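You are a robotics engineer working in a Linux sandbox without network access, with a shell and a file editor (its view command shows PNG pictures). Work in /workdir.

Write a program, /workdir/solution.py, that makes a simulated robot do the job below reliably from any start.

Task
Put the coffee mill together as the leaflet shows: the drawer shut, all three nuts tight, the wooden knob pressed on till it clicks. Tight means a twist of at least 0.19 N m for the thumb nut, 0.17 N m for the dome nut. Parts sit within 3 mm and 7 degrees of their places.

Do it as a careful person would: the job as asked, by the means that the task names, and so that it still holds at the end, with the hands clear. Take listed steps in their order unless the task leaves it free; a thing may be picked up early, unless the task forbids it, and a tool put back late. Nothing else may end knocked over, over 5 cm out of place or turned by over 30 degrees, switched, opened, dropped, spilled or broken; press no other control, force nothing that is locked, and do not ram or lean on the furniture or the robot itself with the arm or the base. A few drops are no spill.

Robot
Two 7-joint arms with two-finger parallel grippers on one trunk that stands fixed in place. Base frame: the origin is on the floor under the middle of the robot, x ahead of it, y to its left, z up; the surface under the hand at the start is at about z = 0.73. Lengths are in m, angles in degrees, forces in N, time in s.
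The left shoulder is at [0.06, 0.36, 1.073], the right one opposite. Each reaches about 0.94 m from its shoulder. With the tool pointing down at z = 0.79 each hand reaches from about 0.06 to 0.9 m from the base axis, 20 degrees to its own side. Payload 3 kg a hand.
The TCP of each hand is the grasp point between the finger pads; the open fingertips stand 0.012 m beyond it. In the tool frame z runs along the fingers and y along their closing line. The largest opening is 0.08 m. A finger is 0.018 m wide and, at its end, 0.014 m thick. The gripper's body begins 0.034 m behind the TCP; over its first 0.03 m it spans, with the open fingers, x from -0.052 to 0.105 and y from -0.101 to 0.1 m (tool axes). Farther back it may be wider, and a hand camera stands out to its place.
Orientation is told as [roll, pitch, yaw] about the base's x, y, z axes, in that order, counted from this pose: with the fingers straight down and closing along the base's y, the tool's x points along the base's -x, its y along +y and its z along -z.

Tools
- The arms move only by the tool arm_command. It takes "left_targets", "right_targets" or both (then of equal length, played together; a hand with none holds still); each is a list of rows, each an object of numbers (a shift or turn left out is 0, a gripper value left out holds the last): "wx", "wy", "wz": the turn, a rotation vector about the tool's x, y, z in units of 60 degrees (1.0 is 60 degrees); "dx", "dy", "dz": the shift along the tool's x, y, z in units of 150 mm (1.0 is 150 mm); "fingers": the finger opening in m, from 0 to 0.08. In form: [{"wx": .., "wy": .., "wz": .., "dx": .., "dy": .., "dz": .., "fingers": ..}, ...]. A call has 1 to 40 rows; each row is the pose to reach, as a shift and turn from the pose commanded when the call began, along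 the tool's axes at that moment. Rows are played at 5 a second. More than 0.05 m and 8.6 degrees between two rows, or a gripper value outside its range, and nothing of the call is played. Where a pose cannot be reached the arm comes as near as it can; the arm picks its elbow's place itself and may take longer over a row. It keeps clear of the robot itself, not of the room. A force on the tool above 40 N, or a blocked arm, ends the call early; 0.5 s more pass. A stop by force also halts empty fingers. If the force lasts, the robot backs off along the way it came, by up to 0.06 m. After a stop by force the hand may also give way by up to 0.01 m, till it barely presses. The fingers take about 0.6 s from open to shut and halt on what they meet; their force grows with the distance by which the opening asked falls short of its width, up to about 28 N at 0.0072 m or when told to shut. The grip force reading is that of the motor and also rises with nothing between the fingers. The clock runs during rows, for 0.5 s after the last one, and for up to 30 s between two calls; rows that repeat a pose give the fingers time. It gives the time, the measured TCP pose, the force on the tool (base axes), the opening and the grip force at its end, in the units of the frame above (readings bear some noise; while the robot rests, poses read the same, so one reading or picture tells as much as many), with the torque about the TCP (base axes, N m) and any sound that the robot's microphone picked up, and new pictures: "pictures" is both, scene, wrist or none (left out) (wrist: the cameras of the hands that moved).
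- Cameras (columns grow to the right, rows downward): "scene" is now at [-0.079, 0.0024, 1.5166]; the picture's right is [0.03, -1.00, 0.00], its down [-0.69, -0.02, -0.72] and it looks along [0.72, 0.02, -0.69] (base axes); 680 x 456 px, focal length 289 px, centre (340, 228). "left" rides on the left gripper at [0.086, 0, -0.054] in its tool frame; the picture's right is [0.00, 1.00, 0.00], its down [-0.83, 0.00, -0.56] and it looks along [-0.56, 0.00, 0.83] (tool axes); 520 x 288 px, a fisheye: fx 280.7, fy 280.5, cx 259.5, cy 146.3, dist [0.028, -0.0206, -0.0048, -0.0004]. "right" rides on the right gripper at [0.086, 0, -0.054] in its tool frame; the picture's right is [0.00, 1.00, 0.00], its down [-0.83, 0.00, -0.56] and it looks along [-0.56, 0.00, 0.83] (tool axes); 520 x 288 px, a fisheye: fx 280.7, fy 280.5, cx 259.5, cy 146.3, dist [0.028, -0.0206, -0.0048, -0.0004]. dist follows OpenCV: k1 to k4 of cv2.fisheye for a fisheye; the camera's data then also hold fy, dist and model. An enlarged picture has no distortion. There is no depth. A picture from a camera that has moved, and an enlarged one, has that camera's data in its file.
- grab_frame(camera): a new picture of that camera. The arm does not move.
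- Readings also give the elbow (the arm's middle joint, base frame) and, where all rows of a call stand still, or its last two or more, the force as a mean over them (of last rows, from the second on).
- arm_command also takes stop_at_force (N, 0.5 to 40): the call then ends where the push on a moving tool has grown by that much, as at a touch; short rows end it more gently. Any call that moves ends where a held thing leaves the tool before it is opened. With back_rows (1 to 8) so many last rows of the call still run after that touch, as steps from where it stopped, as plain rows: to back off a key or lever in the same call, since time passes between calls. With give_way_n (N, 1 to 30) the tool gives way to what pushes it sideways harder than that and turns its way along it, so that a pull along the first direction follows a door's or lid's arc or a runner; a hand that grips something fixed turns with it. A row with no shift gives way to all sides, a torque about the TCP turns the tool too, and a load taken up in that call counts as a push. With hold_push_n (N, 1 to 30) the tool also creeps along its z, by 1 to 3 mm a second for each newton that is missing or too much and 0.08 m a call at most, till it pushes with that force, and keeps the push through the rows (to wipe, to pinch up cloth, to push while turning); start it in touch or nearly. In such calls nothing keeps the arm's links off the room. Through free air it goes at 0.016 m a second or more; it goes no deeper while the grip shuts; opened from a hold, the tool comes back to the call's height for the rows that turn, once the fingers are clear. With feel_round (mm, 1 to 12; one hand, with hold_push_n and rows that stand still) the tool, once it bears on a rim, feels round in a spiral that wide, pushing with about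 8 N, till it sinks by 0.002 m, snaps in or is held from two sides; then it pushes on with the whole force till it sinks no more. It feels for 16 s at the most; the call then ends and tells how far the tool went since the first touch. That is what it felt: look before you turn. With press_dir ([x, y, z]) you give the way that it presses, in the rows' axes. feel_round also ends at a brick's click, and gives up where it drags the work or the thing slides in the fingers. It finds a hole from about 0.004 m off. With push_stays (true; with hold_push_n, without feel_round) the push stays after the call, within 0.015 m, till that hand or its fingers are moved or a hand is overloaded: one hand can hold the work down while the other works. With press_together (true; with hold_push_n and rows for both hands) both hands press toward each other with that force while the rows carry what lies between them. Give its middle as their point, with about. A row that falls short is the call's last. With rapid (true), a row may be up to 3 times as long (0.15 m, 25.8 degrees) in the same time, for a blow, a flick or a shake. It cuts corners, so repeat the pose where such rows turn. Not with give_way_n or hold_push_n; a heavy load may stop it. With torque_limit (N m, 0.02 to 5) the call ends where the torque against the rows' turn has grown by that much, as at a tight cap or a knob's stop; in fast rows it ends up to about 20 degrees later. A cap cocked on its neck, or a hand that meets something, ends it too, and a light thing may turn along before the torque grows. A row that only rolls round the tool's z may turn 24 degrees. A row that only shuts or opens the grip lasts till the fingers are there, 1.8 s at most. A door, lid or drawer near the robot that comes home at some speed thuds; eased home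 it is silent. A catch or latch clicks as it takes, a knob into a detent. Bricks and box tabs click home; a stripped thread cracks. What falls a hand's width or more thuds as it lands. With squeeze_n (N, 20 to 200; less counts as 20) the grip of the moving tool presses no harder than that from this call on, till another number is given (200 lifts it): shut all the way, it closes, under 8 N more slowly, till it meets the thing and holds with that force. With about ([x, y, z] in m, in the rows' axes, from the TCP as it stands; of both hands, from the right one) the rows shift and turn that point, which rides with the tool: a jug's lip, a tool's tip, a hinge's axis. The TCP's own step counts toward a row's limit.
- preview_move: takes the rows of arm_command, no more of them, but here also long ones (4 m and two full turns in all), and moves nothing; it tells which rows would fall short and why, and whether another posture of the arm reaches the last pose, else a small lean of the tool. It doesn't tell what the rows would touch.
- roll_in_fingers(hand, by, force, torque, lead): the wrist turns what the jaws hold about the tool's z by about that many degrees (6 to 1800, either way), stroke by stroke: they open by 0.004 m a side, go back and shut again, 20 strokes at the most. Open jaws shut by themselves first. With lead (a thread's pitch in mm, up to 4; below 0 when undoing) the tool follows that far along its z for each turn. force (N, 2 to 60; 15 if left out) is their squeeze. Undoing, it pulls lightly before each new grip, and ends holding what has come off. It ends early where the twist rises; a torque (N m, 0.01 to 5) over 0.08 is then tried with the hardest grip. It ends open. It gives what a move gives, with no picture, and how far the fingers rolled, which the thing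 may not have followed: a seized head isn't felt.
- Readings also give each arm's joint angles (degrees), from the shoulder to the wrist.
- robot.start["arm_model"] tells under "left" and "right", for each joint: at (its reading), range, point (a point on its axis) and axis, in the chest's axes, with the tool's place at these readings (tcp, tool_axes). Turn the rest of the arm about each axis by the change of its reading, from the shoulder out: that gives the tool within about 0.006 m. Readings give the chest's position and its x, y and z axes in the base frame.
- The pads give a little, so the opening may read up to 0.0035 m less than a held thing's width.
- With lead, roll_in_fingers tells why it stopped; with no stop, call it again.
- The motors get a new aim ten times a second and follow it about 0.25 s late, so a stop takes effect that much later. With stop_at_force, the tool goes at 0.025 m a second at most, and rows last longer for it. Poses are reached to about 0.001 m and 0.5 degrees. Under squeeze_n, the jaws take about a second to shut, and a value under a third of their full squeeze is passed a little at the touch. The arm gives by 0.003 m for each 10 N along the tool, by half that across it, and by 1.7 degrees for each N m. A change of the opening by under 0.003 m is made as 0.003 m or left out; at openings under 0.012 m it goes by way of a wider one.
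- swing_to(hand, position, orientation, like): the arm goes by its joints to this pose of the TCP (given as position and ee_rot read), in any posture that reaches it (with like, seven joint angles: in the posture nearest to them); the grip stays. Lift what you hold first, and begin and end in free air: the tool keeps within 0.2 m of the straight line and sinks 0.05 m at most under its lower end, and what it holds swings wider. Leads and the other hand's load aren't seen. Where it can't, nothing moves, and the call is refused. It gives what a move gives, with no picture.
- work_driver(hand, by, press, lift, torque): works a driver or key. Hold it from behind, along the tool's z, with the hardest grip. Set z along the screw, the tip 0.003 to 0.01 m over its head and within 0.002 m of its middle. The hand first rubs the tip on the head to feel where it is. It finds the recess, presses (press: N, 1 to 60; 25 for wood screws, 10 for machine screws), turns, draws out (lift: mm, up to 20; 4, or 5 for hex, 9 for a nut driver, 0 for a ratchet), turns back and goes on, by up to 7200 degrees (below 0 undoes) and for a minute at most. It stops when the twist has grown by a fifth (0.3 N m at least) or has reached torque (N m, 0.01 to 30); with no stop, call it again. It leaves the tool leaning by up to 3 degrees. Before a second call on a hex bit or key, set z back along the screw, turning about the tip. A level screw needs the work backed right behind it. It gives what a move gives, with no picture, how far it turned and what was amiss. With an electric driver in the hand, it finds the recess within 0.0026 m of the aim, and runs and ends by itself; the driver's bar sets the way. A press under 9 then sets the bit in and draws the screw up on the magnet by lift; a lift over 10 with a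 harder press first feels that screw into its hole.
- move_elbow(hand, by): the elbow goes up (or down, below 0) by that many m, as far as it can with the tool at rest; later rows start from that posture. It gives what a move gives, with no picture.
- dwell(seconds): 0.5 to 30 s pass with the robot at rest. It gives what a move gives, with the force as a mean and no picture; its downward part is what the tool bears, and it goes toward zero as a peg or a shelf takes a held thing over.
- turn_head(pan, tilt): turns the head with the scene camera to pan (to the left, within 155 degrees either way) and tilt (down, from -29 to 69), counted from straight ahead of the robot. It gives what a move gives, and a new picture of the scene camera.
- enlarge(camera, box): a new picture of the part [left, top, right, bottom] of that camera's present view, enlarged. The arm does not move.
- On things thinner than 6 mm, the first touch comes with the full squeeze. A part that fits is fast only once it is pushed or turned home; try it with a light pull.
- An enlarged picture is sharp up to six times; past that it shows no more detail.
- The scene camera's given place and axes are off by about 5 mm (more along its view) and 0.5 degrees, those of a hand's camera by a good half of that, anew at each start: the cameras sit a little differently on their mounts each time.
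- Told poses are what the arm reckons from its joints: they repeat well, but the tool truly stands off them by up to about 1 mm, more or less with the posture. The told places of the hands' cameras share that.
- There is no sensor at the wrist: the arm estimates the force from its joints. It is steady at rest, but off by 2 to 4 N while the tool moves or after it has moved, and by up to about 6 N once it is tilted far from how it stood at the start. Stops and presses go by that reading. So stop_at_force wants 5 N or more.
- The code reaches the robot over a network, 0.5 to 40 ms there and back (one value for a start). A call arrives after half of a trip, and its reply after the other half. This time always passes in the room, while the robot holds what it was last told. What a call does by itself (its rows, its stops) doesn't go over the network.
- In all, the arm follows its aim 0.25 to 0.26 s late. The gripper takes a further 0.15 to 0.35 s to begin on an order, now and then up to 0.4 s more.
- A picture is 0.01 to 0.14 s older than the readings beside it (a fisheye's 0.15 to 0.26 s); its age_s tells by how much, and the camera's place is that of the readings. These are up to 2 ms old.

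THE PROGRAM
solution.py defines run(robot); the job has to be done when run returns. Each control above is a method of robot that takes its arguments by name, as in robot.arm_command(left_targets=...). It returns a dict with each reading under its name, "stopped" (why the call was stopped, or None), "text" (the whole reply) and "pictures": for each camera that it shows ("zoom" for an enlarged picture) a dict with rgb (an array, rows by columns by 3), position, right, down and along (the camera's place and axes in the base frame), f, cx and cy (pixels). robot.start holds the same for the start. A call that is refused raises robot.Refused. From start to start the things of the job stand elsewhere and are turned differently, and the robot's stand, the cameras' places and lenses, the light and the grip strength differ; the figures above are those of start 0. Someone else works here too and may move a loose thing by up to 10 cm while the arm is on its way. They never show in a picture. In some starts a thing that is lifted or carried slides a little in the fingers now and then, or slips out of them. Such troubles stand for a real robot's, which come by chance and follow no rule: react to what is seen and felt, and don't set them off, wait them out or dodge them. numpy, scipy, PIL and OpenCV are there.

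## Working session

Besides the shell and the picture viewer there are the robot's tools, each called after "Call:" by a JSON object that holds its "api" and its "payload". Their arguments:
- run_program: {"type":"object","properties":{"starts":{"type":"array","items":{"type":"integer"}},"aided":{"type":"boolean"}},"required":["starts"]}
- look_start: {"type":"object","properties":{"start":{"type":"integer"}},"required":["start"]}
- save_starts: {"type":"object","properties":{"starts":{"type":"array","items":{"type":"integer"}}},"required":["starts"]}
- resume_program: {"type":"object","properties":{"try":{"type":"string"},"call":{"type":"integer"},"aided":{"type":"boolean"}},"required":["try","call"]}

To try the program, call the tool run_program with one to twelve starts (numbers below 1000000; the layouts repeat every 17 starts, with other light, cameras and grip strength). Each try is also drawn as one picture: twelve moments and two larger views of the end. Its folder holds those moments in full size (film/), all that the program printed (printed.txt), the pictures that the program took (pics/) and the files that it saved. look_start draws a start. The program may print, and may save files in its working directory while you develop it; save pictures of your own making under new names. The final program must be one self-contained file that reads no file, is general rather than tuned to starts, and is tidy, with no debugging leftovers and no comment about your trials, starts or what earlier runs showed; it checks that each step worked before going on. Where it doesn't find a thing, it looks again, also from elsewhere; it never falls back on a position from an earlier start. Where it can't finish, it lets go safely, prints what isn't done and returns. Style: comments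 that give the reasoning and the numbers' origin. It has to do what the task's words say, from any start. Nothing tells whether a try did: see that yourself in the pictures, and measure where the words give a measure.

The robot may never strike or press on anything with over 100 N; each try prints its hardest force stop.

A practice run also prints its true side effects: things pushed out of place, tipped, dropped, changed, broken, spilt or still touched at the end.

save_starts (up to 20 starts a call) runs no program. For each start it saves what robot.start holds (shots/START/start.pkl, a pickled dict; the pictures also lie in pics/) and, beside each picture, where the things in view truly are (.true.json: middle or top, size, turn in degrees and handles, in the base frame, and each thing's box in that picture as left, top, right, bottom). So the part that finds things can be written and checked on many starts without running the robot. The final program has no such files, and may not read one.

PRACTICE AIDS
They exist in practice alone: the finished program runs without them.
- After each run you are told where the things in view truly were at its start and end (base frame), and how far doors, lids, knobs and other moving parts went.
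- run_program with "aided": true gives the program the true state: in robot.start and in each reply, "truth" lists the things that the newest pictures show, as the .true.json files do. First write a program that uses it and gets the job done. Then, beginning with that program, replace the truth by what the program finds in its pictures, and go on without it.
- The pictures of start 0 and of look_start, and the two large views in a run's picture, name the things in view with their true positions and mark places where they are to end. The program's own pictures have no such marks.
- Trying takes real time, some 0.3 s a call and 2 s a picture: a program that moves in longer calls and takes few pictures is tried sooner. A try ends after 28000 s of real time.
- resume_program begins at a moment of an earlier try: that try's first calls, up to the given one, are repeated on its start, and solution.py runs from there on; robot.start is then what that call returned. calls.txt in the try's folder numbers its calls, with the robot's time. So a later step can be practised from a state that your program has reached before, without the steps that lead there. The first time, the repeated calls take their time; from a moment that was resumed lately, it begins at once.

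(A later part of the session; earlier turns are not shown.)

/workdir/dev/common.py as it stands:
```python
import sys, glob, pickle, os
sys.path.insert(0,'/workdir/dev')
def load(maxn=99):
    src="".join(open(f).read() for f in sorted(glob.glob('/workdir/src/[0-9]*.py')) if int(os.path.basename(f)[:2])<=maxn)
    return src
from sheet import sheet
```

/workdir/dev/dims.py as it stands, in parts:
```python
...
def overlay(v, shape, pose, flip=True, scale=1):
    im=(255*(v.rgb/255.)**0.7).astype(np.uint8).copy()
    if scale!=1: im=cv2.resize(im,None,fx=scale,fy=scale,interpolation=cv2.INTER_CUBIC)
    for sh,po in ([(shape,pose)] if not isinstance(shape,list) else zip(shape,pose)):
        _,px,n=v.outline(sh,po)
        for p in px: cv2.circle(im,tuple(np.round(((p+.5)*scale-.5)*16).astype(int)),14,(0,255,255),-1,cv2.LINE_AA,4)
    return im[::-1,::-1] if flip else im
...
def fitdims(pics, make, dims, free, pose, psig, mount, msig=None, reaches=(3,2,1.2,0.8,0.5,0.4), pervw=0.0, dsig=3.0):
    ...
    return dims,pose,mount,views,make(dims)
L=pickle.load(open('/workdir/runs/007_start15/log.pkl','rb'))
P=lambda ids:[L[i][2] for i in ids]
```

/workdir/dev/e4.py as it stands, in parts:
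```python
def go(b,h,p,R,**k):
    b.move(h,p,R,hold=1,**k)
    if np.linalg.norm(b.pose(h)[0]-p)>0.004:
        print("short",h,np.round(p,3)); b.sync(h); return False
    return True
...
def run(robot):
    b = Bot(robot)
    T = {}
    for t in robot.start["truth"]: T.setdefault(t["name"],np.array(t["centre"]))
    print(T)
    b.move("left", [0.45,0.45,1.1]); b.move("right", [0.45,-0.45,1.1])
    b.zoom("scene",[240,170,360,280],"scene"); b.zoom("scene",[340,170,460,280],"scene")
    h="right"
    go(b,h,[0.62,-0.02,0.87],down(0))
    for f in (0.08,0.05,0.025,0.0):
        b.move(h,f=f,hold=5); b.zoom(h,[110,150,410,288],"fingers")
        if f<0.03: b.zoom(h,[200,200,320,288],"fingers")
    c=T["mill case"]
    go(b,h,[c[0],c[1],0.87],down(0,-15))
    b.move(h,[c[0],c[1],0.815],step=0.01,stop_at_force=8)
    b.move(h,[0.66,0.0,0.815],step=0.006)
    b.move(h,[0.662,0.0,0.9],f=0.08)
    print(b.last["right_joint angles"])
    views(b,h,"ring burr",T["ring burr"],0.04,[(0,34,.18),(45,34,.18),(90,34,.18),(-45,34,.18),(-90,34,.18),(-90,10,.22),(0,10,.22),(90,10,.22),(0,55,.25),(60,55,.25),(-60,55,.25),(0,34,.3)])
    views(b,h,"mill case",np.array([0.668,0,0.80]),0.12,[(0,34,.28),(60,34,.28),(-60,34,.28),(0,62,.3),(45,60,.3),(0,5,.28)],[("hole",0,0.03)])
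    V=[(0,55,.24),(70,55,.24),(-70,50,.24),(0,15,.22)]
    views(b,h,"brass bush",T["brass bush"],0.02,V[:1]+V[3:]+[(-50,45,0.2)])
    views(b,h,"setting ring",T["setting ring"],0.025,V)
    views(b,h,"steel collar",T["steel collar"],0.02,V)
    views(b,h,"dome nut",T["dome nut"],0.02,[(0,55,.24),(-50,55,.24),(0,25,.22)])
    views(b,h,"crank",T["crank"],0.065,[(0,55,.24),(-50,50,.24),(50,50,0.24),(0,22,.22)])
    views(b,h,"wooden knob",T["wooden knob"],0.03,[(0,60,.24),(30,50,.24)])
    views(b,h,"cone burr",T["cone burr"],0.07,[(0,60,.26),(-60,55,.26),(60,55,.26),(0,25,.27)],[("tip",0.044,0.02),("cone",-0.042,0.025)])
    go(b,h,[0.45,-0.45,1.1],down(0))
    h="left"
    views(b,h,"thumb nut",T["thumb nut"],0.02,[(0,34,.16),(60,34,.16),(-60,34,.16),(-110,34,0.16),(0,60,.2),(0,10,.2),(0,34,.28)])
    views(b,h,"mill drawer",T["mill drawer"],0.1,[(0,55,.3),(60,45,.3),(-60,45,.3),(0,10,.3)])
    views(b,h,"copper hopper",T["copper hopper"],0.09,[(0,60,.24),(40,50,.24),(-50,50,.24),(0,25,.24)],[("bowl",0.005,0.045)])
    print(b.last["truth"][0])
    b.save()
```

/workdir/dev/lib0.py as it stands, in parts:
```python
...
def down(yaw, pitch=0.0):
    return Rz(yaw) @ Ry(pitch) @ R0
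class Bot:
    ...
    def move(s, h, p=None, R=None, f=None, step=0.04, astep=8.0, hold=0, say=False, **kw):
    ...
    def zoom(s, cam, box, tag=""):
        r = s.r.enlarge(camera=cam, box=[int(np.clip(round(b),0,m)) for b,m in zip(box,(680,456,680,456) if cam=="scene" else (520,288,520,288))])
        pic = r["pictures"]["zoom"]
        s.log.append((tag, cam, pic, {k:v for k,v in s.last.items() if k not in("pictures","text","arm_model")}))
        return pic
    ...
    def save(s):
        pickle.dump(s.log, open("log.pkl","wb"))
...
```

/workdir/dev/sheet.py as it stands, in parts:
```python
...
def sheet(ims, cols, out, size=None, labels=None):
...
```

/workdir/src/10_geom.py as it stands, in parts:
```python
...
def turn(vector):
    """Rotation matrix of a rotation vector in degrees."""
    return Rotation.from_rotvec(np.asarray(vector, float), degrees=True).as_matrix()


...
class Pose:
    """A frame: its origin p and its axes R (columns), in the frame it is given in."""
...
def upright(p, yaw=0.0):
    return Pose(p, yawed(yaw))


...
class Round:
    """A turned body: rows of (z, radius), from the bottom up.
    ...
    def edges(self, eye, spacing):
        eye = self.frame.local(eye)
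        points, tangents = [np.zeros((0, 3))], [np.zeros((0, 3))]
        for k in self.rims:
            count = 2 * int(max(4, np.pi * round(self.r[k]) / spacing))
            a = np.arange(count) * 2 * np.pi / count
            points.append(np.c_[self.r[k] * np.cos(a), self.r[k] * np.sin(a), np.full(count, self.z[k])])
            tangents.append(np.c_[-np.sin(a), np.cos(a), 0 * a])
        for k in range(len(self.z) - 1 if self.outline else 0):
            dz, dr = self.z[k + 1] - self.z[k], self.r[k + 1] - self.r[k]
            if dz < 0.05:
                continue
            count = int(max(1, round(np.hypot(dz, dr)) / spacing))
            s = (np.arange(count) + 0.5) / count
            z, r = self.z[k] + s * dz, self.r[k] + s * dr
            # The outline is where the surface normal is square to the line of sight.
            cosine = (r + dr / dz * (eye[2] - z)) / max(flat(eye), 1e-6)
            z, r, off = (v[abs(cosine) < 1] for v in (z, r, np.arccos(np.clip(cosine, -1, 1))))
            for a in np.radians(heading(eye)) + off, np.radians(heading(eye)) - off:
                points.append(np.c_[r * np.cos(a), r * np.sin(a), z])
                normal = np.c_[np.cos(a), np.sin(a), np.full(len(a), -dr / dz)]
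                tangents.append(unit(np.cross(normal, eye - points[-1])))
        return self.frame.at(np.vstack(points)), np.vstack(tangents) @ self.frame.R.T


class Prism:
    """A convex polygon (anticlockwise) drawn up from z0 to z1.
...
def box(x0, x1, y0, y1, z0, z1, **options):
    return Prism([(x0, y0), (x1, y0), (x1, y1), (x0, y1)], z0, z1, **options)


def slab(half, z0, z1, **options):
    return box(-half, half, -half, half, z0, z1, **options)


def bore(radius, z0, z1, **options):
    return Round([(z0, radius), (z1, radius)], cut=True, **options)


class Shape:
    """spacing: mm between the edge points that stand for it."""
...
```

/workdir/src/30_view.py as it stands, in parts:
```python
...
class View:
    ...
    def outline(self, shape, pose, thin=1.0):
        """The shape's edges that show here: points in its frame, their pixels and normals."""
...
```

```bash
cd /workdir/dev; python3 - <<'EOF'
s=open('e4.py').read()
s=s.replace('hold=1,**k','hold=5,**k')
s=s.replace('[(0,34,.18),(45,34,.18),(90,34,.18),(-45,34,.18),(-90,34,.18),(-90,10,.22),(0,10,.22),(90,10,.22),(0,55,.25),(60,55,.25),(-60,55,.25),(0,34,.3)]','[(0,34,.18),(70,34,.18),(-60,34,.18),(-120,34,.18),(0,10,.22),(-60,55,.25),(0,34,.3)]')
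s=s.replace('[(0,34,.28),(60,34,.28),(-60,34,.28),(0,62,.3),(45,60,.3),(0,5,.28)],[("hole",0,0.03)]','[(0,34,.26),(60,34,.26),(-60,34,.26),(0,58,.28),(-45,58,.28),(0,20,.26)],[("hole",0,0.03)]')
s=s.replace('V=[(0,55,.24),(70,55,.24),(-70,50,.24),(0,15,.22)]','V=[(-20,55,.24),(-70,50,.24),(0,20,.22)]')
s=s.replace('V[:1]+V[3:]+[(-50,45,0.2)]','[(0,55,.24),(20,40,.22),(0,25,.22)]')
s=s.replace('[(0,55,.24),(-50,50,.24),(50,50,0.24),(0,22,.22)]','[(0,55,.24),(-50,50,.24),(30,40,0.22),(0,22,.22)]')
s=s.replace('[(0,60,.26),(-60,55,.26),(60,55,.26),(0,25,.27)]','[(-30,58,.24),(-70,55,.24),(0,34,.24)]')
s=s.replace('go(b,h,[0.45,-0.45,1.1],down(0))','go(b,h,[0.55,-0.33,1.05],down(0))').replace('b.move("right", [0.45,-0.45,1.1])','b.move("right", [0.45,-0.36,1.1],hold=3)')
s=s.replace('''    h="left"
''','''    h="left"
    go(b,h,[0.62,0.25,0.9],down(0))
    for f in (0.025,0.0,0.05,0.08):
        b.move(h,f=f,hold=8); b.zoom(h,[110,150,410,288],"fingers")
        if f<0.03: b.zoom(h,[200,200,320,288],"fingers")
''').replace('b.move(h,f=f,hold=5)','b.move(h,f=f,hold=8)').replace('    print(T)\n','')
open('e4.py','w').write(s)
EOF
cat lib0.py e4.py > ../solution.py
```

```text
(no output)
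```

Call:
{"api": "run_program", "payload": {"starts": [15], "aided": true}}

```text
start 15: the program ran to its end; ended at 202 s after 145 calls; force stops 0; side effects: none; picture: runs/009_start15/film.png
truly, at the start (base frame, m): mill case middle [0.785, 0.012, 0.78], turned -89.0 degrees; mill drawer middle [0.661, 0.169, 0.753], turned -92.0 degrees; ring burr middle [0.631, -0.159, 0.742], turned -71.0 degrees; cone burr middle [0.645, -0.338, 0.787], turned -79.0 degrees; copper hopper middle [0.833, 0.21, 0.753], turned -97.0 degrees; brass bush middle [0.759, -0.093, 0.736], turned -109.0 degrees; setting ring middle [0.713, -0.262, 0.734], turned -68.0 degrees; steel collar middle [0.722, -0.352, 0.735], turned -103.0 degrees; crank middle [0.792, -0.224, 0.743], turned -114.0 degrees; thumb nut middle [0.606, 0.298, 0.741], turned -95.0 degrees; thumb nut middle [0.698, 0.326, 0.741], turned -65.0 degrees; dome nut middle [0.795, -0.338, 0.741], turned -121.0 degrees; wooden knob middle [0.902, -0.199, 0.75], turned -71.0 degrees
truly, at the end (base frame, m): mill case middle [0.669, 0.0, 0.78], turned -89.0 degrees; mill drawer middle [0.661, 0.169, 0.753], turned -92.0 degrees; ring burr middle [0.631, -0.159, 0.742], turned -71.0 degrees; cone burr middle [0.645, -0.338, 0.787], turned -79.0 degrees; copper hopper middle [0.833, 0.21, 0.753], turned -97.0 degrees; brass bush middle [0.759, -0.093, 0.736], turned -109.0 degrees; setting ring middle [0.713, -0.262, 0.734], turned -68.0 degrees; steel collar middle [0.722, -0.352, 0.735], turned -103.0 degrees; crank middle [0.792, -0.224, 0.743], turned -114.0 degrees; thumb nut middle [0.606, 0.298, 0.741], turned -95.0 degrees; thumb nut middle [0.698, 0.326, 0.741], turned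 -65.0 degrees; dome nut middle [0.795, -0.338, 0.741], turned -121.0 degrees; wooden knob middle [0.902, -0.199, 0.75], turned -71.0 degrees; leaflet middle [1.053, 0.061, 0.863], turned -91.0 degrees; black plug middle [0.778, 0.486, 0.736], turned -90.0 degrees; black lead middle [0.656, 0.534, 0.732]
[28.5, 32.7, 3.5, 102.1, -17.6, 33.4, 45.1]
{'name': 'mill case', 'centre': [0.669, 0.0, 0.78], 'size': [0.148, 0.148, 0.101], 'yaw': -89.0, 'tilt': 0, 'foot_top_z': [0.73, 0.831]}
```

```bash
cd /workdir/dev; sed -i 's/007_start15/009_start15/' dims.py; cat >> dims.py <<'EOF'
N=lambda *names:[l[2] for l in L if l[0] in names]
EOF
cat > m2.py <<'EOF'
from dims import *
print([(i,l[0]) for i,l in enumerate(L) if i==0 or L[i-1][0]!=l[0]][:14])
MS=np.array([3,3,3,.3,.3,.3])
mk=lambda d:Shape(1.5,Round([(0,d['r']),(d['z'],d['r']),(d['z'],d['R']),(24,d['R'])],rims=[0,2,3]),bore(d['ri'],0,24,rims=[1]))
d,pose,mR,vs,sh=fitdims(N('ring burr'),mk,dict(R=27,ri=18,z=16,r=21),['R','ri','z','r'],upright([0.631,-0.160,0.73]),[5,5,0,0,0,0],np.zeros(6),MS,reaches=(3,2,1.2,0.8,0.5,.4))
ims=[overlay(vs[i],sh,pose) for i in (0,5)]
def case(d): return Shape(3,
  slab(d['B'],0,d['zb'],show='b'), slab(d['W'],d['zb'],d['zt'],show='ub'), slab(d['T'],d['zt'],d['H'],show='bt'),
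  box(-d['W'],d['W']-8,-d['o'],d['o'],d['zb'],d['zo'],cut=True),
  bore(d['rh'],d['zt'],d['H'],rims=[1]),
  Round([(d['H'],d['rs']),(d['zs'],d['rs'])],at=(-d['s'],d['s'])),Round([(d['H'],d['rs']),(d['zs'],d['rs'])],at=(d['s'],-d['s'])))
D=dict(B=73.5,zb=8,W=65,zt=76.5,T=68.6,H=85,o=55,zo=54,rh=21.9,rs=2.7,zs=101,s=50)
d,pose,m,vs,sh=fitdims(N('mill case'),case,D,[k for k in D],upright([0.6685,-0.001,0.73],1),[5,5,0,0,0,2],mR,None,reaches=(4,3,2,1.5,1.2,0.8,.8),pervw=0.1)
ims+=[overlay(vs[i],sh,pose) for i in (3,4)]
pin=lambda c:Shape(0.7,slab(60,d['zt'],d['H'],show=''+'t',sides=[0]),bore(c['rh'],d['zt'],d['H'],rims=[1]),Round([(c['z0'],c['r0']),(c['z1'],c['r0']),(c['z1'],c['r1']),(c['z2'],c['r1']),(c['z3'],c['r2'])],rims=[1,2,4]))
hv=N('hole')
c,p2,m,vs,sh=fitdims([hv[i] for i in (0,1,2,5)],pin,dict(rh=21.9,z0=56,r0=7,z1=59,r1=3,z2=66,z3=68,r2=1.3),['rh','r0','z1','r1','z2','z3','r2'],pose,[5,5,0,0,0,0],mR,None,reaches=(3,2,1.5,1,.6,.4),pervw=0.1)
ims+=[overlay(vs[i],sh,p2) for i in (0,3)]
sheet(ims,3,'/workdir/pics/a.png')
np.save('mR.npy',mR)
EOF
python3 m2.py
```

```text
[(0, 'scene'), (2, 'fingers'), (8, 'ring burr'), (15, 'mill case'), (16, 'hole'), (17, 'mill case'), (18, 'hole'), (19, 'mill case'), (20, 'hole'), (21, 'mill case'), (22, 'hole'), (23, 'mill case'), (24, 'hole'), (25, 'mill case')]
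dims {'R': 26.53, 'ri': 17.6, 'z': 15.95, 'r': 20.59}
pose [ 630.99 -160.27  730.  ] 0.0 mount [0.071 0.015 1.932 0.116 0.118 0.082]
rms [0.13, 0.17, 0.14, 0.14, 0.2, 0.16, 0.15]
dims {'B': 73.62, 'zb': -0.21, 'W': 64.69, 'zt': 74.33, 'T': 68.55, 'H': 82.75, 'o': 54.99, 'zo': 51.32, 'rh': 21.69, 'rs': 2.87, 'zs': 98.45, 's': 49.8}
pose [ 6.6988e+02 -5.5000e-01  7.3000e+02] 0.89 mount [0.071 0.015 1.932 0.116 0.118 0.082]
rms [0.44, 0.43, 0.48, 0.43, 0.36, 0.53]
off [[-1.09, 0.26, 0.01], [0.06, -0.72, -0.06], [-0.02, 1.01, -0.58], [-1.85, 0.01, -0.88], [-1.15, 1.25, -1.04], [-0.0, -0.03, 0.03]]
dims {'rh': 21.92, 'r0': 6.37, 'z1': 59.69, 'r1': 2.75, 'z2': 63.07, 'z3': 68.01, 'r2': 2.79}
pose [670.42  -0.95 730.  ] 0.89 mount [0.071 0.015 1.932 0.116 0.118 0.082]
rms [0.1, 0.13, 0.12, 0.09]
off [[-1.05, 0.0, -0.0], [-0.07, -1.46, -0.0], [0.01, 1.09, -0.29], [0.01, -0.3, 0.21]]
```

View /workdir/pics/a.png

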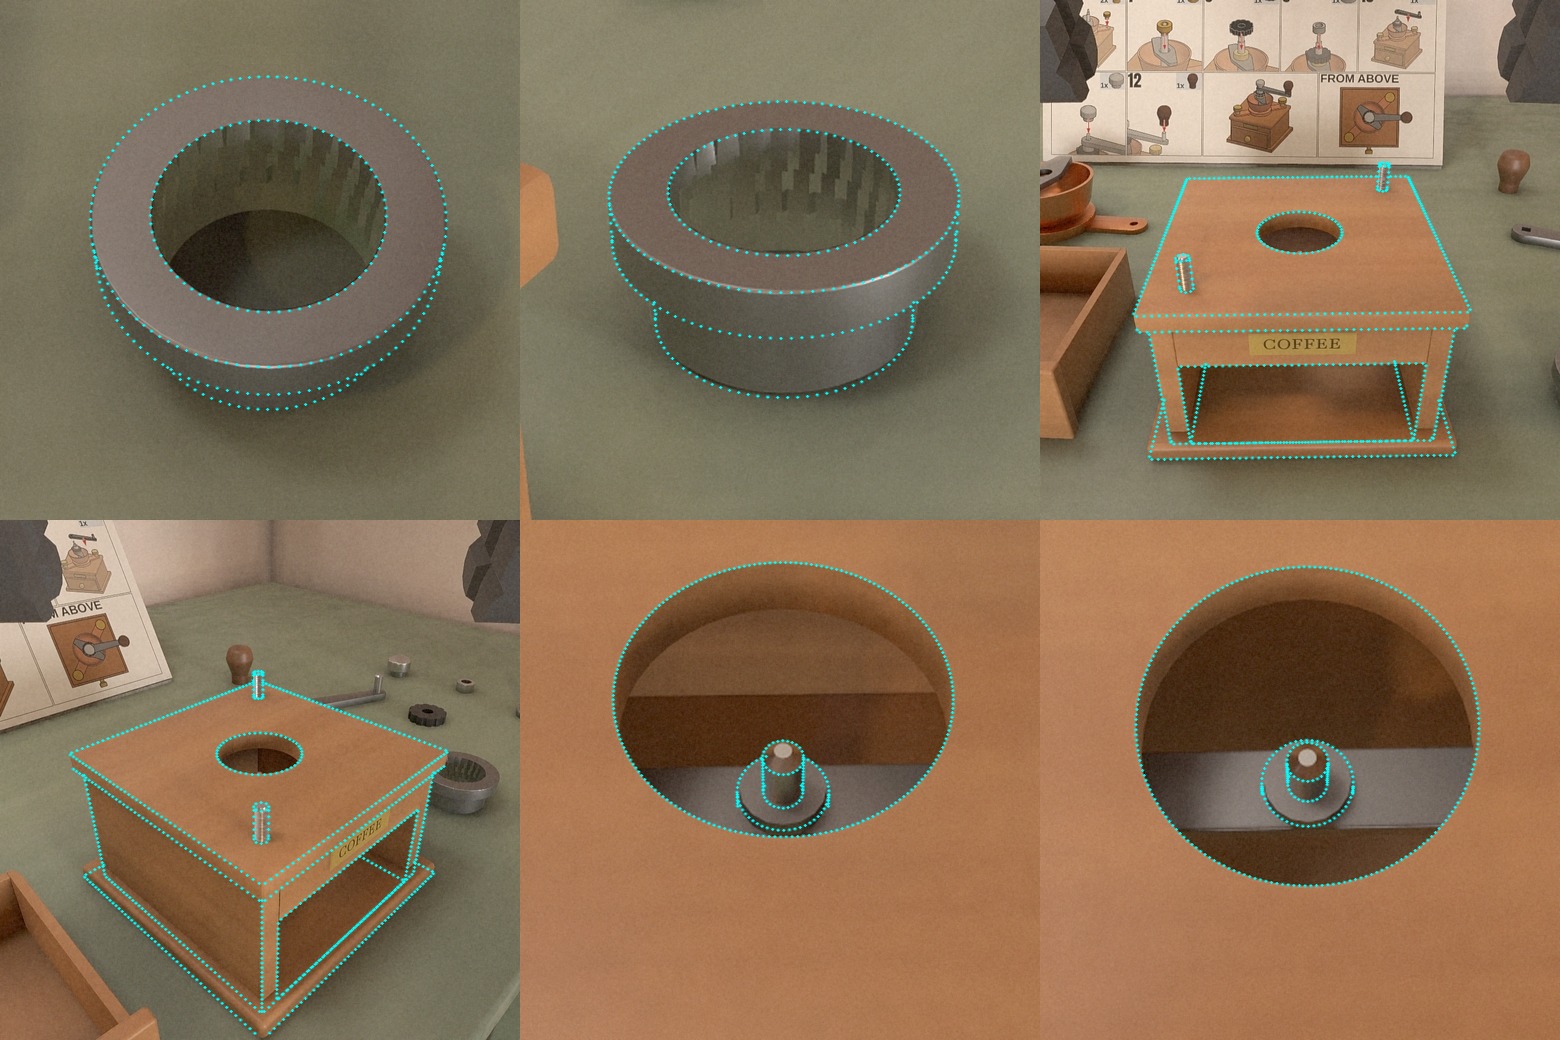

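```bash
cd /workdir/dev; cat > m2.py <<'EOF'
from dims import *
MS=np.array([3,3,3,.3,.3,.3])
L8=pickle.load(open('/workdir/runs/008_start15/log.pkl','rb'))
mk=lambda d:Shape(1.5,Round([(0,d['r']),(d['z'],d['r']),(d['z'],d['R']),(24,d['R'])],rims=[3]),bore(d['ri'],0,24,rims=[1]))
D=dict(R=26.85,ri=17.9,z=16,r=21)
for pics in (N('ring burr'),[L8[i][2] for i in [2,5,8,11,14,17,20,21,22,23]]):
  for zs in (0,3):
    d,pose,mR,vs,sh=fitdims(pics,mk,D,['R','ri','z','r'] if zs else ['ri','z','r'],upright([0.631,-0.160,0.73]),[5,5,zs,0,0,0],np.zeros(6),MS,reaches=(3,2,1.2,0.8,0.5,.4))
def case(d): return Shape(3,
  slab(d['B'],0.6,7,show='b'), slab(d['W'],8,d['zt'],show='u'), slab(d['T'],d['zt'],d['H']-0.6,show='bt'),
  box(-d['W'],d['W']-8,-d['o'],d['o'],8,d['zo'],cut=True,show='tu',sides=[0,3]),
  bore(d['rh'],d['zt'],d['H'],rims=[1]),
  Round([(d['H'],d['rs']),(d['zs'],d['rs'])],at=(-d['s'],d['s'])),Round([(d['H'],d['rs']),(d['zs'],d['rs'])],at=(d['s'],-d['s'])))
D=dict(B=73.5,W=65,zt=76.5,T=68.6,H=85,o=55,zo=54,rh=21.9,rs=2.7,zs=100.6,s=50)
d,pose,m,vs,sh=fitdims(N('mill case','hole'),case,D,[k for k in D if k!='s'],upright([0.6685,-0.001,0.73],1),[5,5,0,0,0,2],mR,MS,reaches=(4,3,2,1.5,1.2,0.8,.8,.6))
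sheet([overlay(vs[i],sh,pose) for i in (0,6,8)],3,'/workdir/pics/a.png')
EOF
python3 m2.py
```

```text
dims {'ri': 17.82, 'z': 16.62, 'r': 21.42}
pose [ 630.93 -160.36  730.  ] 0.0 mount [-0.179  0.069 -1.103  0.152  0.156  0.081]
rms [0.15, 0.21, 0.13, 0.13, 0.19, 0.17, 0.15]
dims {'R': 26.82, 'ri': 17.81, 'z': 15.19, 'r': 21.59}
pose [ 631.06 -160.26  731.12] 0.0 mount [-0.032 -0.063 -1.795 -0.032  0.146 -0.229]
rms [0.14, 0.15, 0.13, 0.15, 0.11, 0.14, 0.14]
dims {'ri': 17.81, 'z': 15.93, 'r': 21.0}
pose [ 631.05 -160.48  730.  ] 0.0 mount [-0.185 -1.02  -0.693 -0.173  0.151 -0.247]
rms [0.13, 0.13, 0.15, 0.13, 0.15, 0.17, 0.16, 0.12, 0.15, 0.1]
dims {'R': 26.83, 'ri': 17.8, 'z': 15.94, 'r': 21.0}
pose [ 631.07 -160.49  730.56] 0.0 mount [-0.2   -0.717 -1.128 -0.172  0.155 -0.246]
rms [0.13, 0.13, 0.15, 0.12, 0.16, 0.12, 0.16, 0.12, 0.14, 0.11]
dims {'B': 73.49, 'W': 65.07, 'zt': 77.12, 'T': 69.02, 'H': 86.13, 'o': 55.29, 'zo': 54.22, 'rh': 21.95, 'rs': 2.98, 'zs': 101.29}
pose [669.64  -0.86 730.  ] 0.96 mount [ 0.353  0.431 -2.425  0.079  0.017 -0.046]
rms [0.38, 0.27, 0.44, 0.17, 0.49, 0.11, 0.44, 0.13, 0.35, 0.19, 0.56, 0.11]
```

View /workdir/pics/a.png

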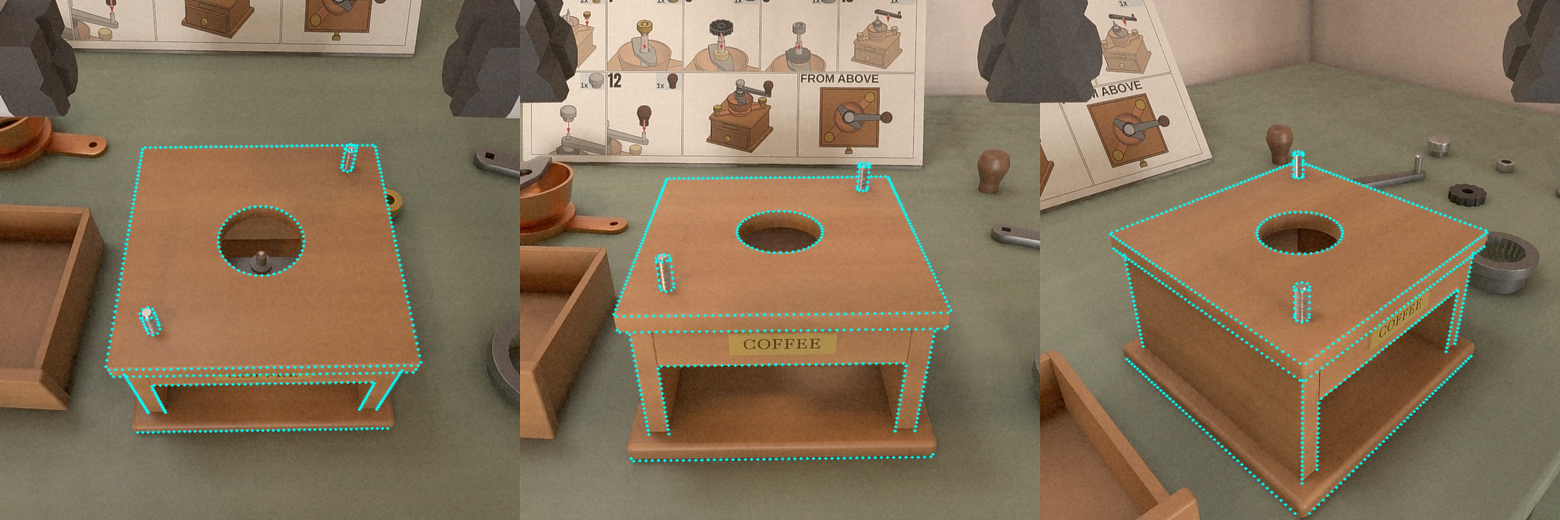

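```bash
cd /workdir/dev; cat > m4.py <<'EOF'
from dims import *
mR=np.array([0.1,0.1,-1.7,0.03,0.1,-0.1])
ims=[]
def do(names,mk,D,fixed,xy,yaw=0,ys=0,show=(0,),reaches=(2,1.5,1,.7,.5,.4),m=mR,pv=0.15):
    print('==',names)
    pics=N(*names)
    _,pose,_,_,_=fitdims(pics,mk,D,[],upright([*xy,0.73],yaw),[5,5,0,0,0,ys],m,None,reaches=(3,2,1.5),pervw=pv) if 1 else 0
    d,pose,_,vs,sh=fitdims(pics,mk,D,[k for k in D if k not in fixed],pose,[5,5,0,0,0,ys],m,None,reaches=reaches,pervw=pv)
    for i in show:
        v=vs[i]; px=v.outline(sh,pose)[1]; c=(px.max(0)+px.min(0))/2; w=min(260,(px.max(0)-px.min(0)).max()/2+15)
        sc=390/(2*w); im=overlay(v,sh,pose,flip=False,scale=sc); x,y=np.clip(((c-w)*sc).astype(int),0,None)
        ims.append(im[y:y+390,x:x+390][::-1,::-1])
if __name__=='__main__':
  import io,contextlib
  do(['brass bush'],lambda d:Shape(.8,Round([(0,d['r']),(d['z'],d['r']),(d['z'],d['R']),(d['H'],d['R'])],rims=[0,2,3]),bore(d['ri'],0,d['H'],rims=[1])),dict(r=7.5,z=5,R=11,H=13,ri=5.5),['H'],(.759,-.094),show=(0,))
  do(['setting ring'],lambda d:Shape(.8,Round([(0,d['R']),(d['H'],d['R'])]),bore(d['ri'],0,d['H'],rims=[1])),dict(R=16.8,H=8,ri=5.5),[],(.713,-.263),show=(0,))
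  do(['steel collar'],lambda d:Shape(.8,Round([(0,d['R']),(d['H'],d['R'])]),bore(d['ri'],0,d['H'],rims=[1])),dict(R=9,H=10,ri=5.5),[],(.722,-.353),show=(0,))
  do(['dome nut'],lambda d:Shape(.8,Round([(0,d['r']),(d['z'],d['r']),(d['z'],d['R']),(d['z2'],d['R']),(21.5,d['r3']),(23,2)],rims=[0,2,3])),dict(r=8.5,z=7,R=12.2,z2=18,r3=7),[],(.795,-.339),show=(0,1))
  do(['wooden knob'],lambda d:Shape(.8,Round([(0,d['a']),(7,d['b']),(12,d['c']),(18,d['d']),(24,d['e']),(29,d['f']),(34,d['g']),(38,d['h']),(39.6,d['i'])],rims=[0])),dict(a=8,b=8.5,c=9,d=11.5,e=13.5,f=14,g=12.5,h=9,i=5),[],(.902,-.2),show=(0,))
  def crank(d): return Shape(1.2,Round([(0,d['R']),(d['H'],d['R'])]),Prism([(-d['w1'],0),(-d['w2'],-d['L']),(d['w2'],-d['L']),(d['w1'],0)],0,d['H'],show='bt',sides=[0,2]),Round([(0,d['R2']),(d['H'],d['R2'])],at=(0,-d['L'])),
     slab(d['q'],0,d['H'],cut=True,show='t'),Round([(d['H'],d['rp']),(d['z1'],d['rp']),(26,d['rt'])],at=(0,-d['L']),rims=[2]))
  a=np.radians(-24); do(['crank'],crank,dict(R=11,H=8,w1=10,w2=6.5,L=94,R2=7,q=3.6,rp=4,z1=24.5,rt=2.5),[],(.792-0.045*np.sin(a),-.2245+0.045*np.cos(a)),-24,2,show=(0,1,3))
  def cone(d): return Shape(.8,Round([(0,d['R']),(d['z0'],d['R']),(d['z1'],d['r1']),(d['z1'],d['rs']),(d['z2']-.5,d['rs'])],rims=[0,2,4]),slab(d['q'],d['z2'],d['z3'],show='tu'),Round([(d['z3'],d['rt']),(113,d['rt']),(114,d['r5'])],rims=[2]))
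  do(['cone burr','tip','cone'],cone,dict(R=15,z0=3,z1=25,r1=8,rs=5,z2=94,q=3.2,z3=101.5,rt=2.8,r5=1.8),[],(.645,-.339),11,3,show=(1,4,2))
  sheet(ims,4,'/workdir/pics/a.png')
EOF
python3 m4.py | awk '/^==/{print;n=0;next}{n++; if(n>4 && n<8)print}'
```

```text
== ['brass bush']
dims {'r': 7.23, 'z': 4.89, 'R': 10.98, 'ri': 5.24}
pose [759.77 -93.47 730.  ] 0.0 mount [ 0.1   0.1  -1.7   0.03  0.1  -0.1 ]
rms [0.13, 0.12, 0.11]
== ['setting ring']
dims {'R': 17.11, 'H': 8.06, 'ri': 5.27}
pose [ 714.19 -263.8   730.  ] 0.0 mount [ 0.1   0.1  -1.7   0.03  0.1  -0.1 ]
rms [0.14, 0.14, 0.1]
== ['steel collar']
dims {'R': 8.98, 'H': 9.86, 'ri': 5.27}
pose [ 722.37 -353.07  730.  ] 0.0 mount [ 0.1   0.1  -1.7   0.03  0.1  -0.1 ]
rms [0.13, 0.13, 0.1]
== ['dome nut']
dims {'r': 7.98, 'z': 7.81, 'R': 12.31, 'z2': 17.54, 'r3': 7.09}
pose [ 796.5  -339.97  730.  ] 0.0 mount [ 0.1   0.1  -1.7   0.03  0.1  -0.1 ]
rms [0.16, 0.16, 0.11]
== ['wooden knob']
dims {'a': 7.64, 'b': 8.6, 'c': 8.58, 'd': 9.61, 'e': 11.9, 'f': 13.83, 'g': 14.0, 'h': 8.01, 'i': 5.26}
pose [ 894.96 -200.29  730.  ] 0.0 mount [ 0.1   0.1  -1.7   0.03  0.1  -0.1 ]
rms [0.09, 0.07]
== ['crank']
dims {'R': 10.37, 'H': 8.66, 'w1': 9.37, 'w2': 5.76, 'L': 92.26, 'R2': 6.17, 'q': 3.42, 'rp': 3.96, 'z1': 24.48, 'rt': 2.47}
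pose [ 810.68 -184.    730.  ] -23.89 mount [ 0.1   0.1  -1.7   0.03  0.1  -0.1 ]
rms [0.21, 0.21, 0.23, 0.2]
== ['cone burr', 'tip', 'cone']
dims {'R': 15.27, 'z0': -0.93, 'z1': 26.09, 'r1': 8.01, 'rs': 4.95, 'z2': 95.44, 'q': 3.09, 'z3': 102.39, 'rt': 2.48, 'r5': 1.46}
pose [ 645.94 -339.38  730.  ] 8.71 mount [ 0.1   0.1  -1.7   0.03  0.1  -0.1 ]
rms [0.22, 0.09, 0.08, 0.29, 0.13, 0.11, 0.24, 0.1, 0.1]
```

View /workdir/pics/a.png

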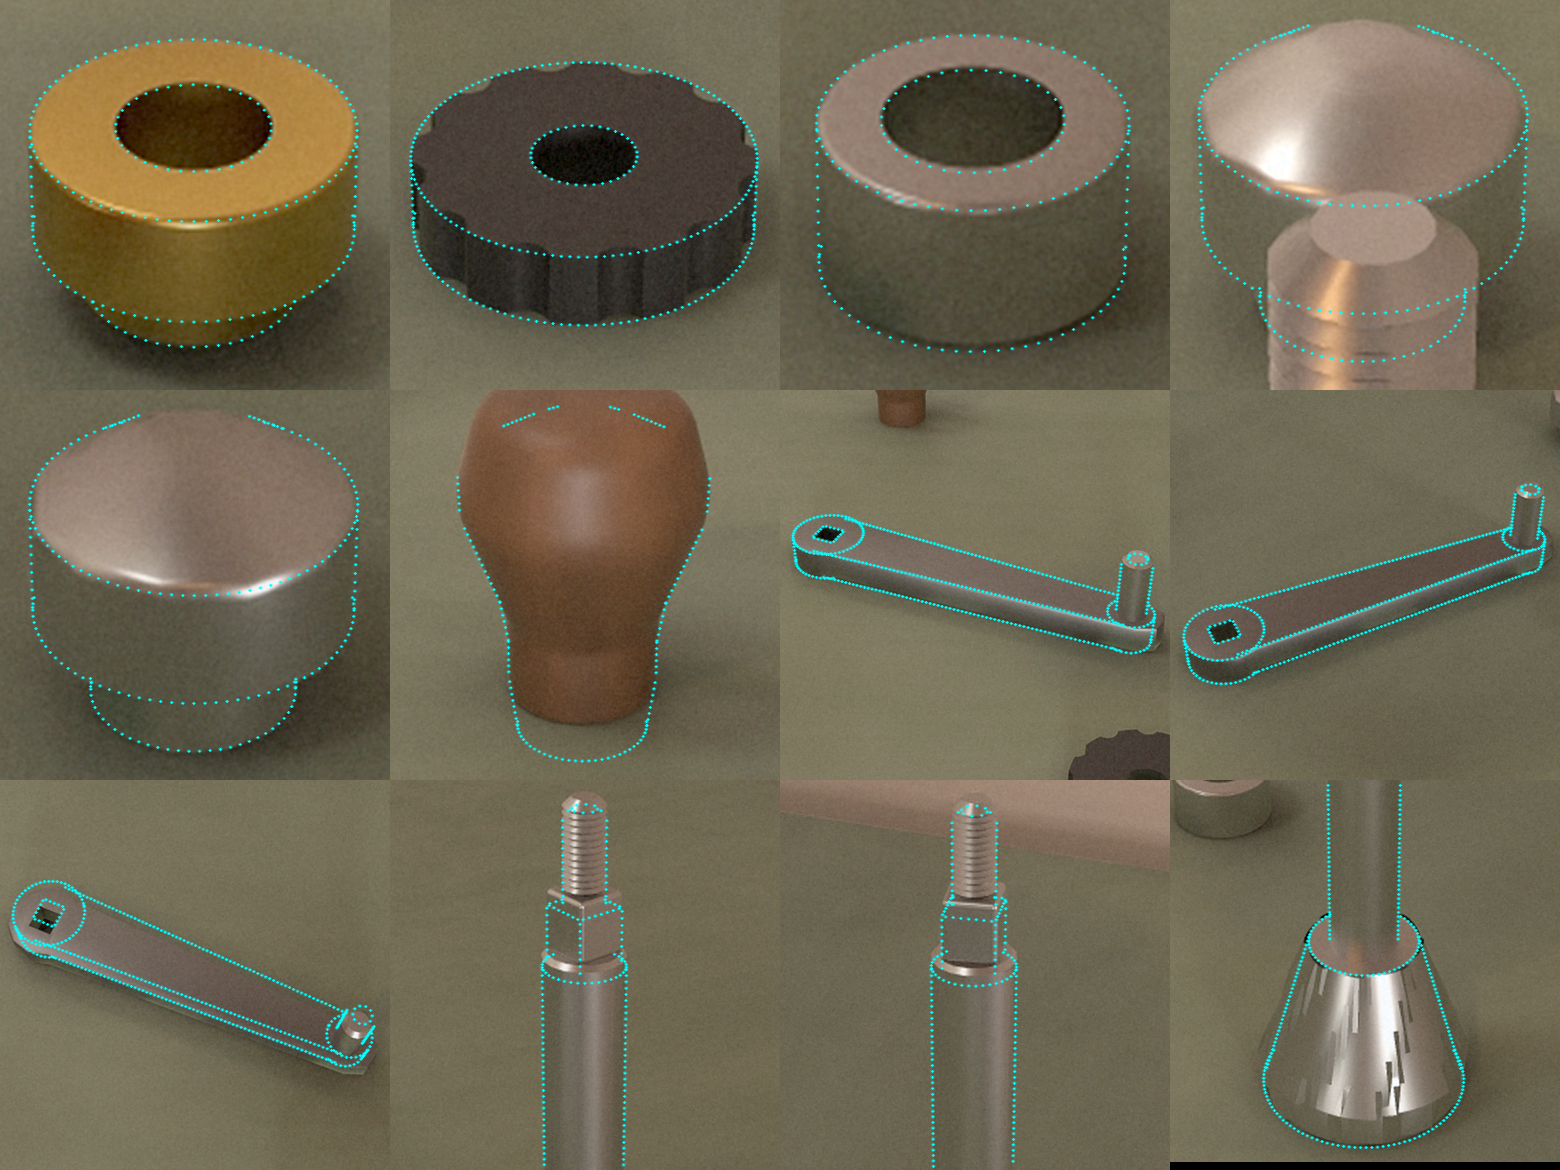

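```bash
cd /workdir/dev; python3 - <<'EOF'
s=open('../src/10_geom.py').read()
old=s[s.index("        for k in self.rims:\n"):s.index("        for k in range(len(self.z) - 1 if self.outline")]
new='''        # Outward normals (radial, upward) of the foot, the flanks and the top.
        faces = np.vstack([(0, -1), np.c_[np.diff(self.z), -np.diff(self.r)], (0, 1)])
        for k in range(len(self.z)) if self.outline else self.rims:
            count = 2 * int(max(4, np.pi * round(self.r[k]) / spacing))
            a = np.arange(count) * 2 * np.pi / count
            if k not in self.rims:  # a soft bend shows only where one of its faces is turned away
                sight = np.c_[eye[0] * np.cos(a) + eye[1] * np.sin(a) - self.r[k], 0 * a + eye[2] - self.z[k]]
                a = a[(sight @ faces[k]) * (sight @ faces[k + 1]) < 0]
            points.append(np.c_[self.r[k] * np.cos(a), self.r[k] * np.sin(a), 0 * a + self.z[k]])
            tangents.append(np.c_[-np.sin(a), np.cos(a), 0 * a])
'''
s=s.replace(old,new); open('../src/10_geom.py','w').write(s)
EOF
cat > m5.py <<'EOF'
from m4 import *
MS=np.array([3,3,3,.3,.3,.3])
do(['wooden knob'],lambda d:Shape(.8,Round([(0.4,d['a']),(7,d['b']),(12,d['c']),(17,d['d']),(22,d['e']),(27,d['f']),(32,d['g']),(36,d['h']),(38.6,d['i']),(39.8,4)],rims=[0])),dict(a=8.3,b=8.5,c=9.5,d=11.8,e=13.7,f=14,g=13,h=11,i=8),[],(.903,-.2),show=(0,),pv=0.3)
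def cone(d): return Shape(.8,Round([(0,d['R']),(d['z0'],d['R']),(d['z1'],d['r1']),(d['z1'],d['rs']),(d['z2']-1,d['rs']),(d['z2'],d['rs']-.8)],rims=[0,2,4]),slab(d['q'],d['z2'],d['z3'],show='tu'),Round([(d['z3'],d['rt']),(113,d['rt']),(114,d['r5'])],rims=[2]))
do(['cone burr','tip','cone'],cone,dict(R=15,z0=4,z1=26,r1=8,rs=5,z2=96,q=3.1,z3=103.5,rt=2.5,r5=1.5),[],(.647,-.340),11,3,show=(1,2),pv=0.6)
def crank(d): return Shape(1.2,Round([(0,d['R']),(d['H'],d['R'])],rims=[]),Prism([(-d['w1'],0),(-d['w2'],-d['E']),(d['w2'],-d['E']),(d['w1'],0)],0,d['H'],show='bt',sides=[0,1,2]),
     slab(d['q'],0,d['H'],cut=True,show='t'),Round([(d['H'],d['rp']),(d['z1'],d['rp']),(26,d['rt'])],at=(0,-d['L']),rims=[2]))
do(['crank'],crank,dict(R=10.7,H=8,w1=9.6,w2=6,L=94,E=100.5,q=3.4,rp=4,z1=24.5,rt=2.5),[],(.8115,-.1835),-24,2,show=(3,),pv=.5)
nut=lambda d:Shape(.8,Round([(0,d['r']),(d['z'],d['r']),(d['z'],d['R']),(22,d['R'])],rims=[0,2,3]))
d,pose,mL,vs,sh=fitdims(N('thumb nut'),nut,dict(r=7,z=11,R=12.3),['r','z'],upright([0.606,0.298,0.73]),[5,5,0,0,0,0],np.zeros(6),MS,reaches=(6,5,4,3,2,1.2,0.8,0.5,.4))
print(d,mL,pose.p,file=sys.stderr); np.save('mL.npy',mL)
do(['thumb nut'],nut,d,[],pose.p[:2],show=(4,),m=mL)
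def drawer(d): return Shape(2.5,box(0,d['L'],-d['W'],d['W'],0,d['H'],sides=[0,1,2]),box(-d['t'],0,-d['F'],d['F'],0,d['HF']),box(0,d['L']-d['w'],-d['W']+d['w'],d['W']-d['w'],d['fl'],d['H'],cut=True,show='t',sides=[0,1,2]),
   Round([(0,d['rn']),(d['k1'],d['rn']),(d['k1'],d['rk']),(d['k2'],d['rk'])],rims=[],frame=Pose([-d['t'],0,d['zk']],turn([0,-90,0]))))
do(['mill drawer'],drawer,dict(L=114,W=54,H=42,t=8,F=59,HF=45.5,w=5,fl=4,rn=4.5,k1=9,rk=8.5,k2=18,zk=23),['fl'],(.617,.1705),-2,2,show=(0,1,3),m=mL,reaches=(5,4,3,2,1.5,1,.8),pv=.3)
def hopper(d): return Shape(1.5,Round([(0,d['Rf']),(d['zf'],d['Rf']),(d['zf'],d['r0']),(d['z1'],d['r1']),(d['z2'],d['r2']),(d['zr'],d['R'])],rims=[0,1,5]),Round([(12,20),(d['zr'],d['Ri'])],cut=True,rims=[1]),
   box(-d['e'],d['e'],-d['s'],d['s'],0,d['ze'],show='bt',sides=[1,3]),*[Round([(0,d['Re']),(d['ze'],d['Re'])],at=(0,k*d['s']),rims=[]) for k in (1,-1)],*[bore(d['rh'],0,d['ze'],at=(0,k*d['s']),rims=[1]) for k in (1,-1)],
   Prism([(-d['b'],-d['b1']),(-d['b3'],-d['b2']),(d['b3'],-d['b2']),(d['b'],-d['b1']),(d['b'],d['b1']),(d['b3'],d['b2']),(-d['b3'],d['b2']),(-d['b'],d['b1'])],d['zr'],47,show='t'),bore(d['rb'],d['zr'],47,rims=[1]))
do(['copper hopper','bowl'],hopper,dict(Rf=32,zf=10,r0=25,z1=18,r1=30,z2=28,r2=35,zr=42,R=39,Ri=36.5,e=11,s=70.7,ze=5,Re=10.7,rh=3.6,b=39,b1=6,b2=14,b3=7,rb=8),[],(.833,.21),-7,2,show=(0,1,7),m=mL,reaches=(4,3,2,1.5,1,.8,.6),pv=.3)
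sheet(ims,4,'/workdir/pics/a.png')
EOF
python3 m5.py | grep -A8 '^==' | awk '/^==/{print;n=0;next}{n++; if(n>4 && n<8)print}'
```

```text
== ['wooden knob']
dims {'a': 7.35, 'b': 8.77, 'c': 8.86, 'd': 10.42, 'e': 12.31, 'f': 14.15, 'g': 13.95, 'h': 12.9, 'i': 8.3}
pose [ 899.3  -200.26  730.  ] 0.0 mount [ 0.1   0.1  -1.7   0.03  0.1  -0.1 ]
rms [0.12, 0.1]
== ['cone burr', 'tip', 'cone']
dims {'R': 15.44, 'z0': 5.74, 'z1': 25.03, 'r1': 8.04, 'rs': 4.98, 'z2': 95.64, 'q': 3.09, 'z3': 102.98, 'rt': 2.49, 'r5': 1.5}
pose [ 646.66 -339.64  730.  ] 9.59 mount [ 0.1   0.1  -1.7   0.03  0.1  -0.1 ]
rms [0.18, 0.08, 0.12, 0.2, 0.2, 0.11, 0.22, 0.1, 0.11]
== ['crank']
dims {'R': 9.95, 'H': 8.35, 'w1': 9.1, 'w2': 5.28, 'L': 88.89, 'E': 96.78, 'q': 3.29, 'rp': 3.81, 'z1': 24.48, 'rt': 2.65}
pose [ 805.05 -186.24  730.  ] -23.94 mount [ 0.1   0.1  -1.7   0.03  0.1  -0.1 ]
rms [0.2, 0.17, 0.19, 0.18]
== ['thumb nut']
dims {'r': 6.67, 'z': 12.73, 'R': 12.32}
pose [605.53 297.66 730.  ] 0.0 mount [-1.677  0.635  0.454 -0.365  0.235 -0.303]
rms [0.14, 0.15, 0.14, 0.15, 0.16, 0.15, 0.15]
== ['mill drawer']
dims {'L': 115.18, 'W': 54.84, 'H': 38.45, 't': 7.91, 'F': 59.36, 'HF': 45.2, 'w': 5.06, 'rn': 4.74, 'k1': 9.04, 'rk': 8.64, 'k2': 16.62, 'zk': 23.54}
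pose [616.19 171.3  730.  ] -2.14 mount [-1.677  0.635  0.454 -0.365  0.235 -0.303]
rms [0.24, 0.36, 0.32, 0.24]
== ['copper hopper', 'bowl']
dims {'Rf': 34.14, 'zf': 8.76, 'r0': 24.72, 'z1': 20.06, 'r1': 32.87, 'z2': 23.66, 'r2': 33.95, 'zr': 42.15, 'R': 39.31, 'Ri': 36.63, 'e': 10.92, 's': 71.25, 'ze': 4.78, 'Re': 11.07, 'rh': 3.4, 'b': 38.69, 'b1': 5.97, 'b2': 15.31, 'b3': 2.98, 'rb': 8.07}
pose [832.37 210.57 730.  ] -6.41 mount [-1.677  0.635  0.454 -0.365  0.235 -0.303]
rms [0.23, 0.15, 0.22, 0.12, 0.23, 0.14, 0.31, 0.11]{'r': np.float64(6.707684620367536), 'z': np.float64(12.733262785104195), 'R': 12.3} [-1.67654917  0.63471974  0.45374317 -0.36451505  0.23530485 -0.30317081] [0.60550972 0.29772161 0.73      ]
```

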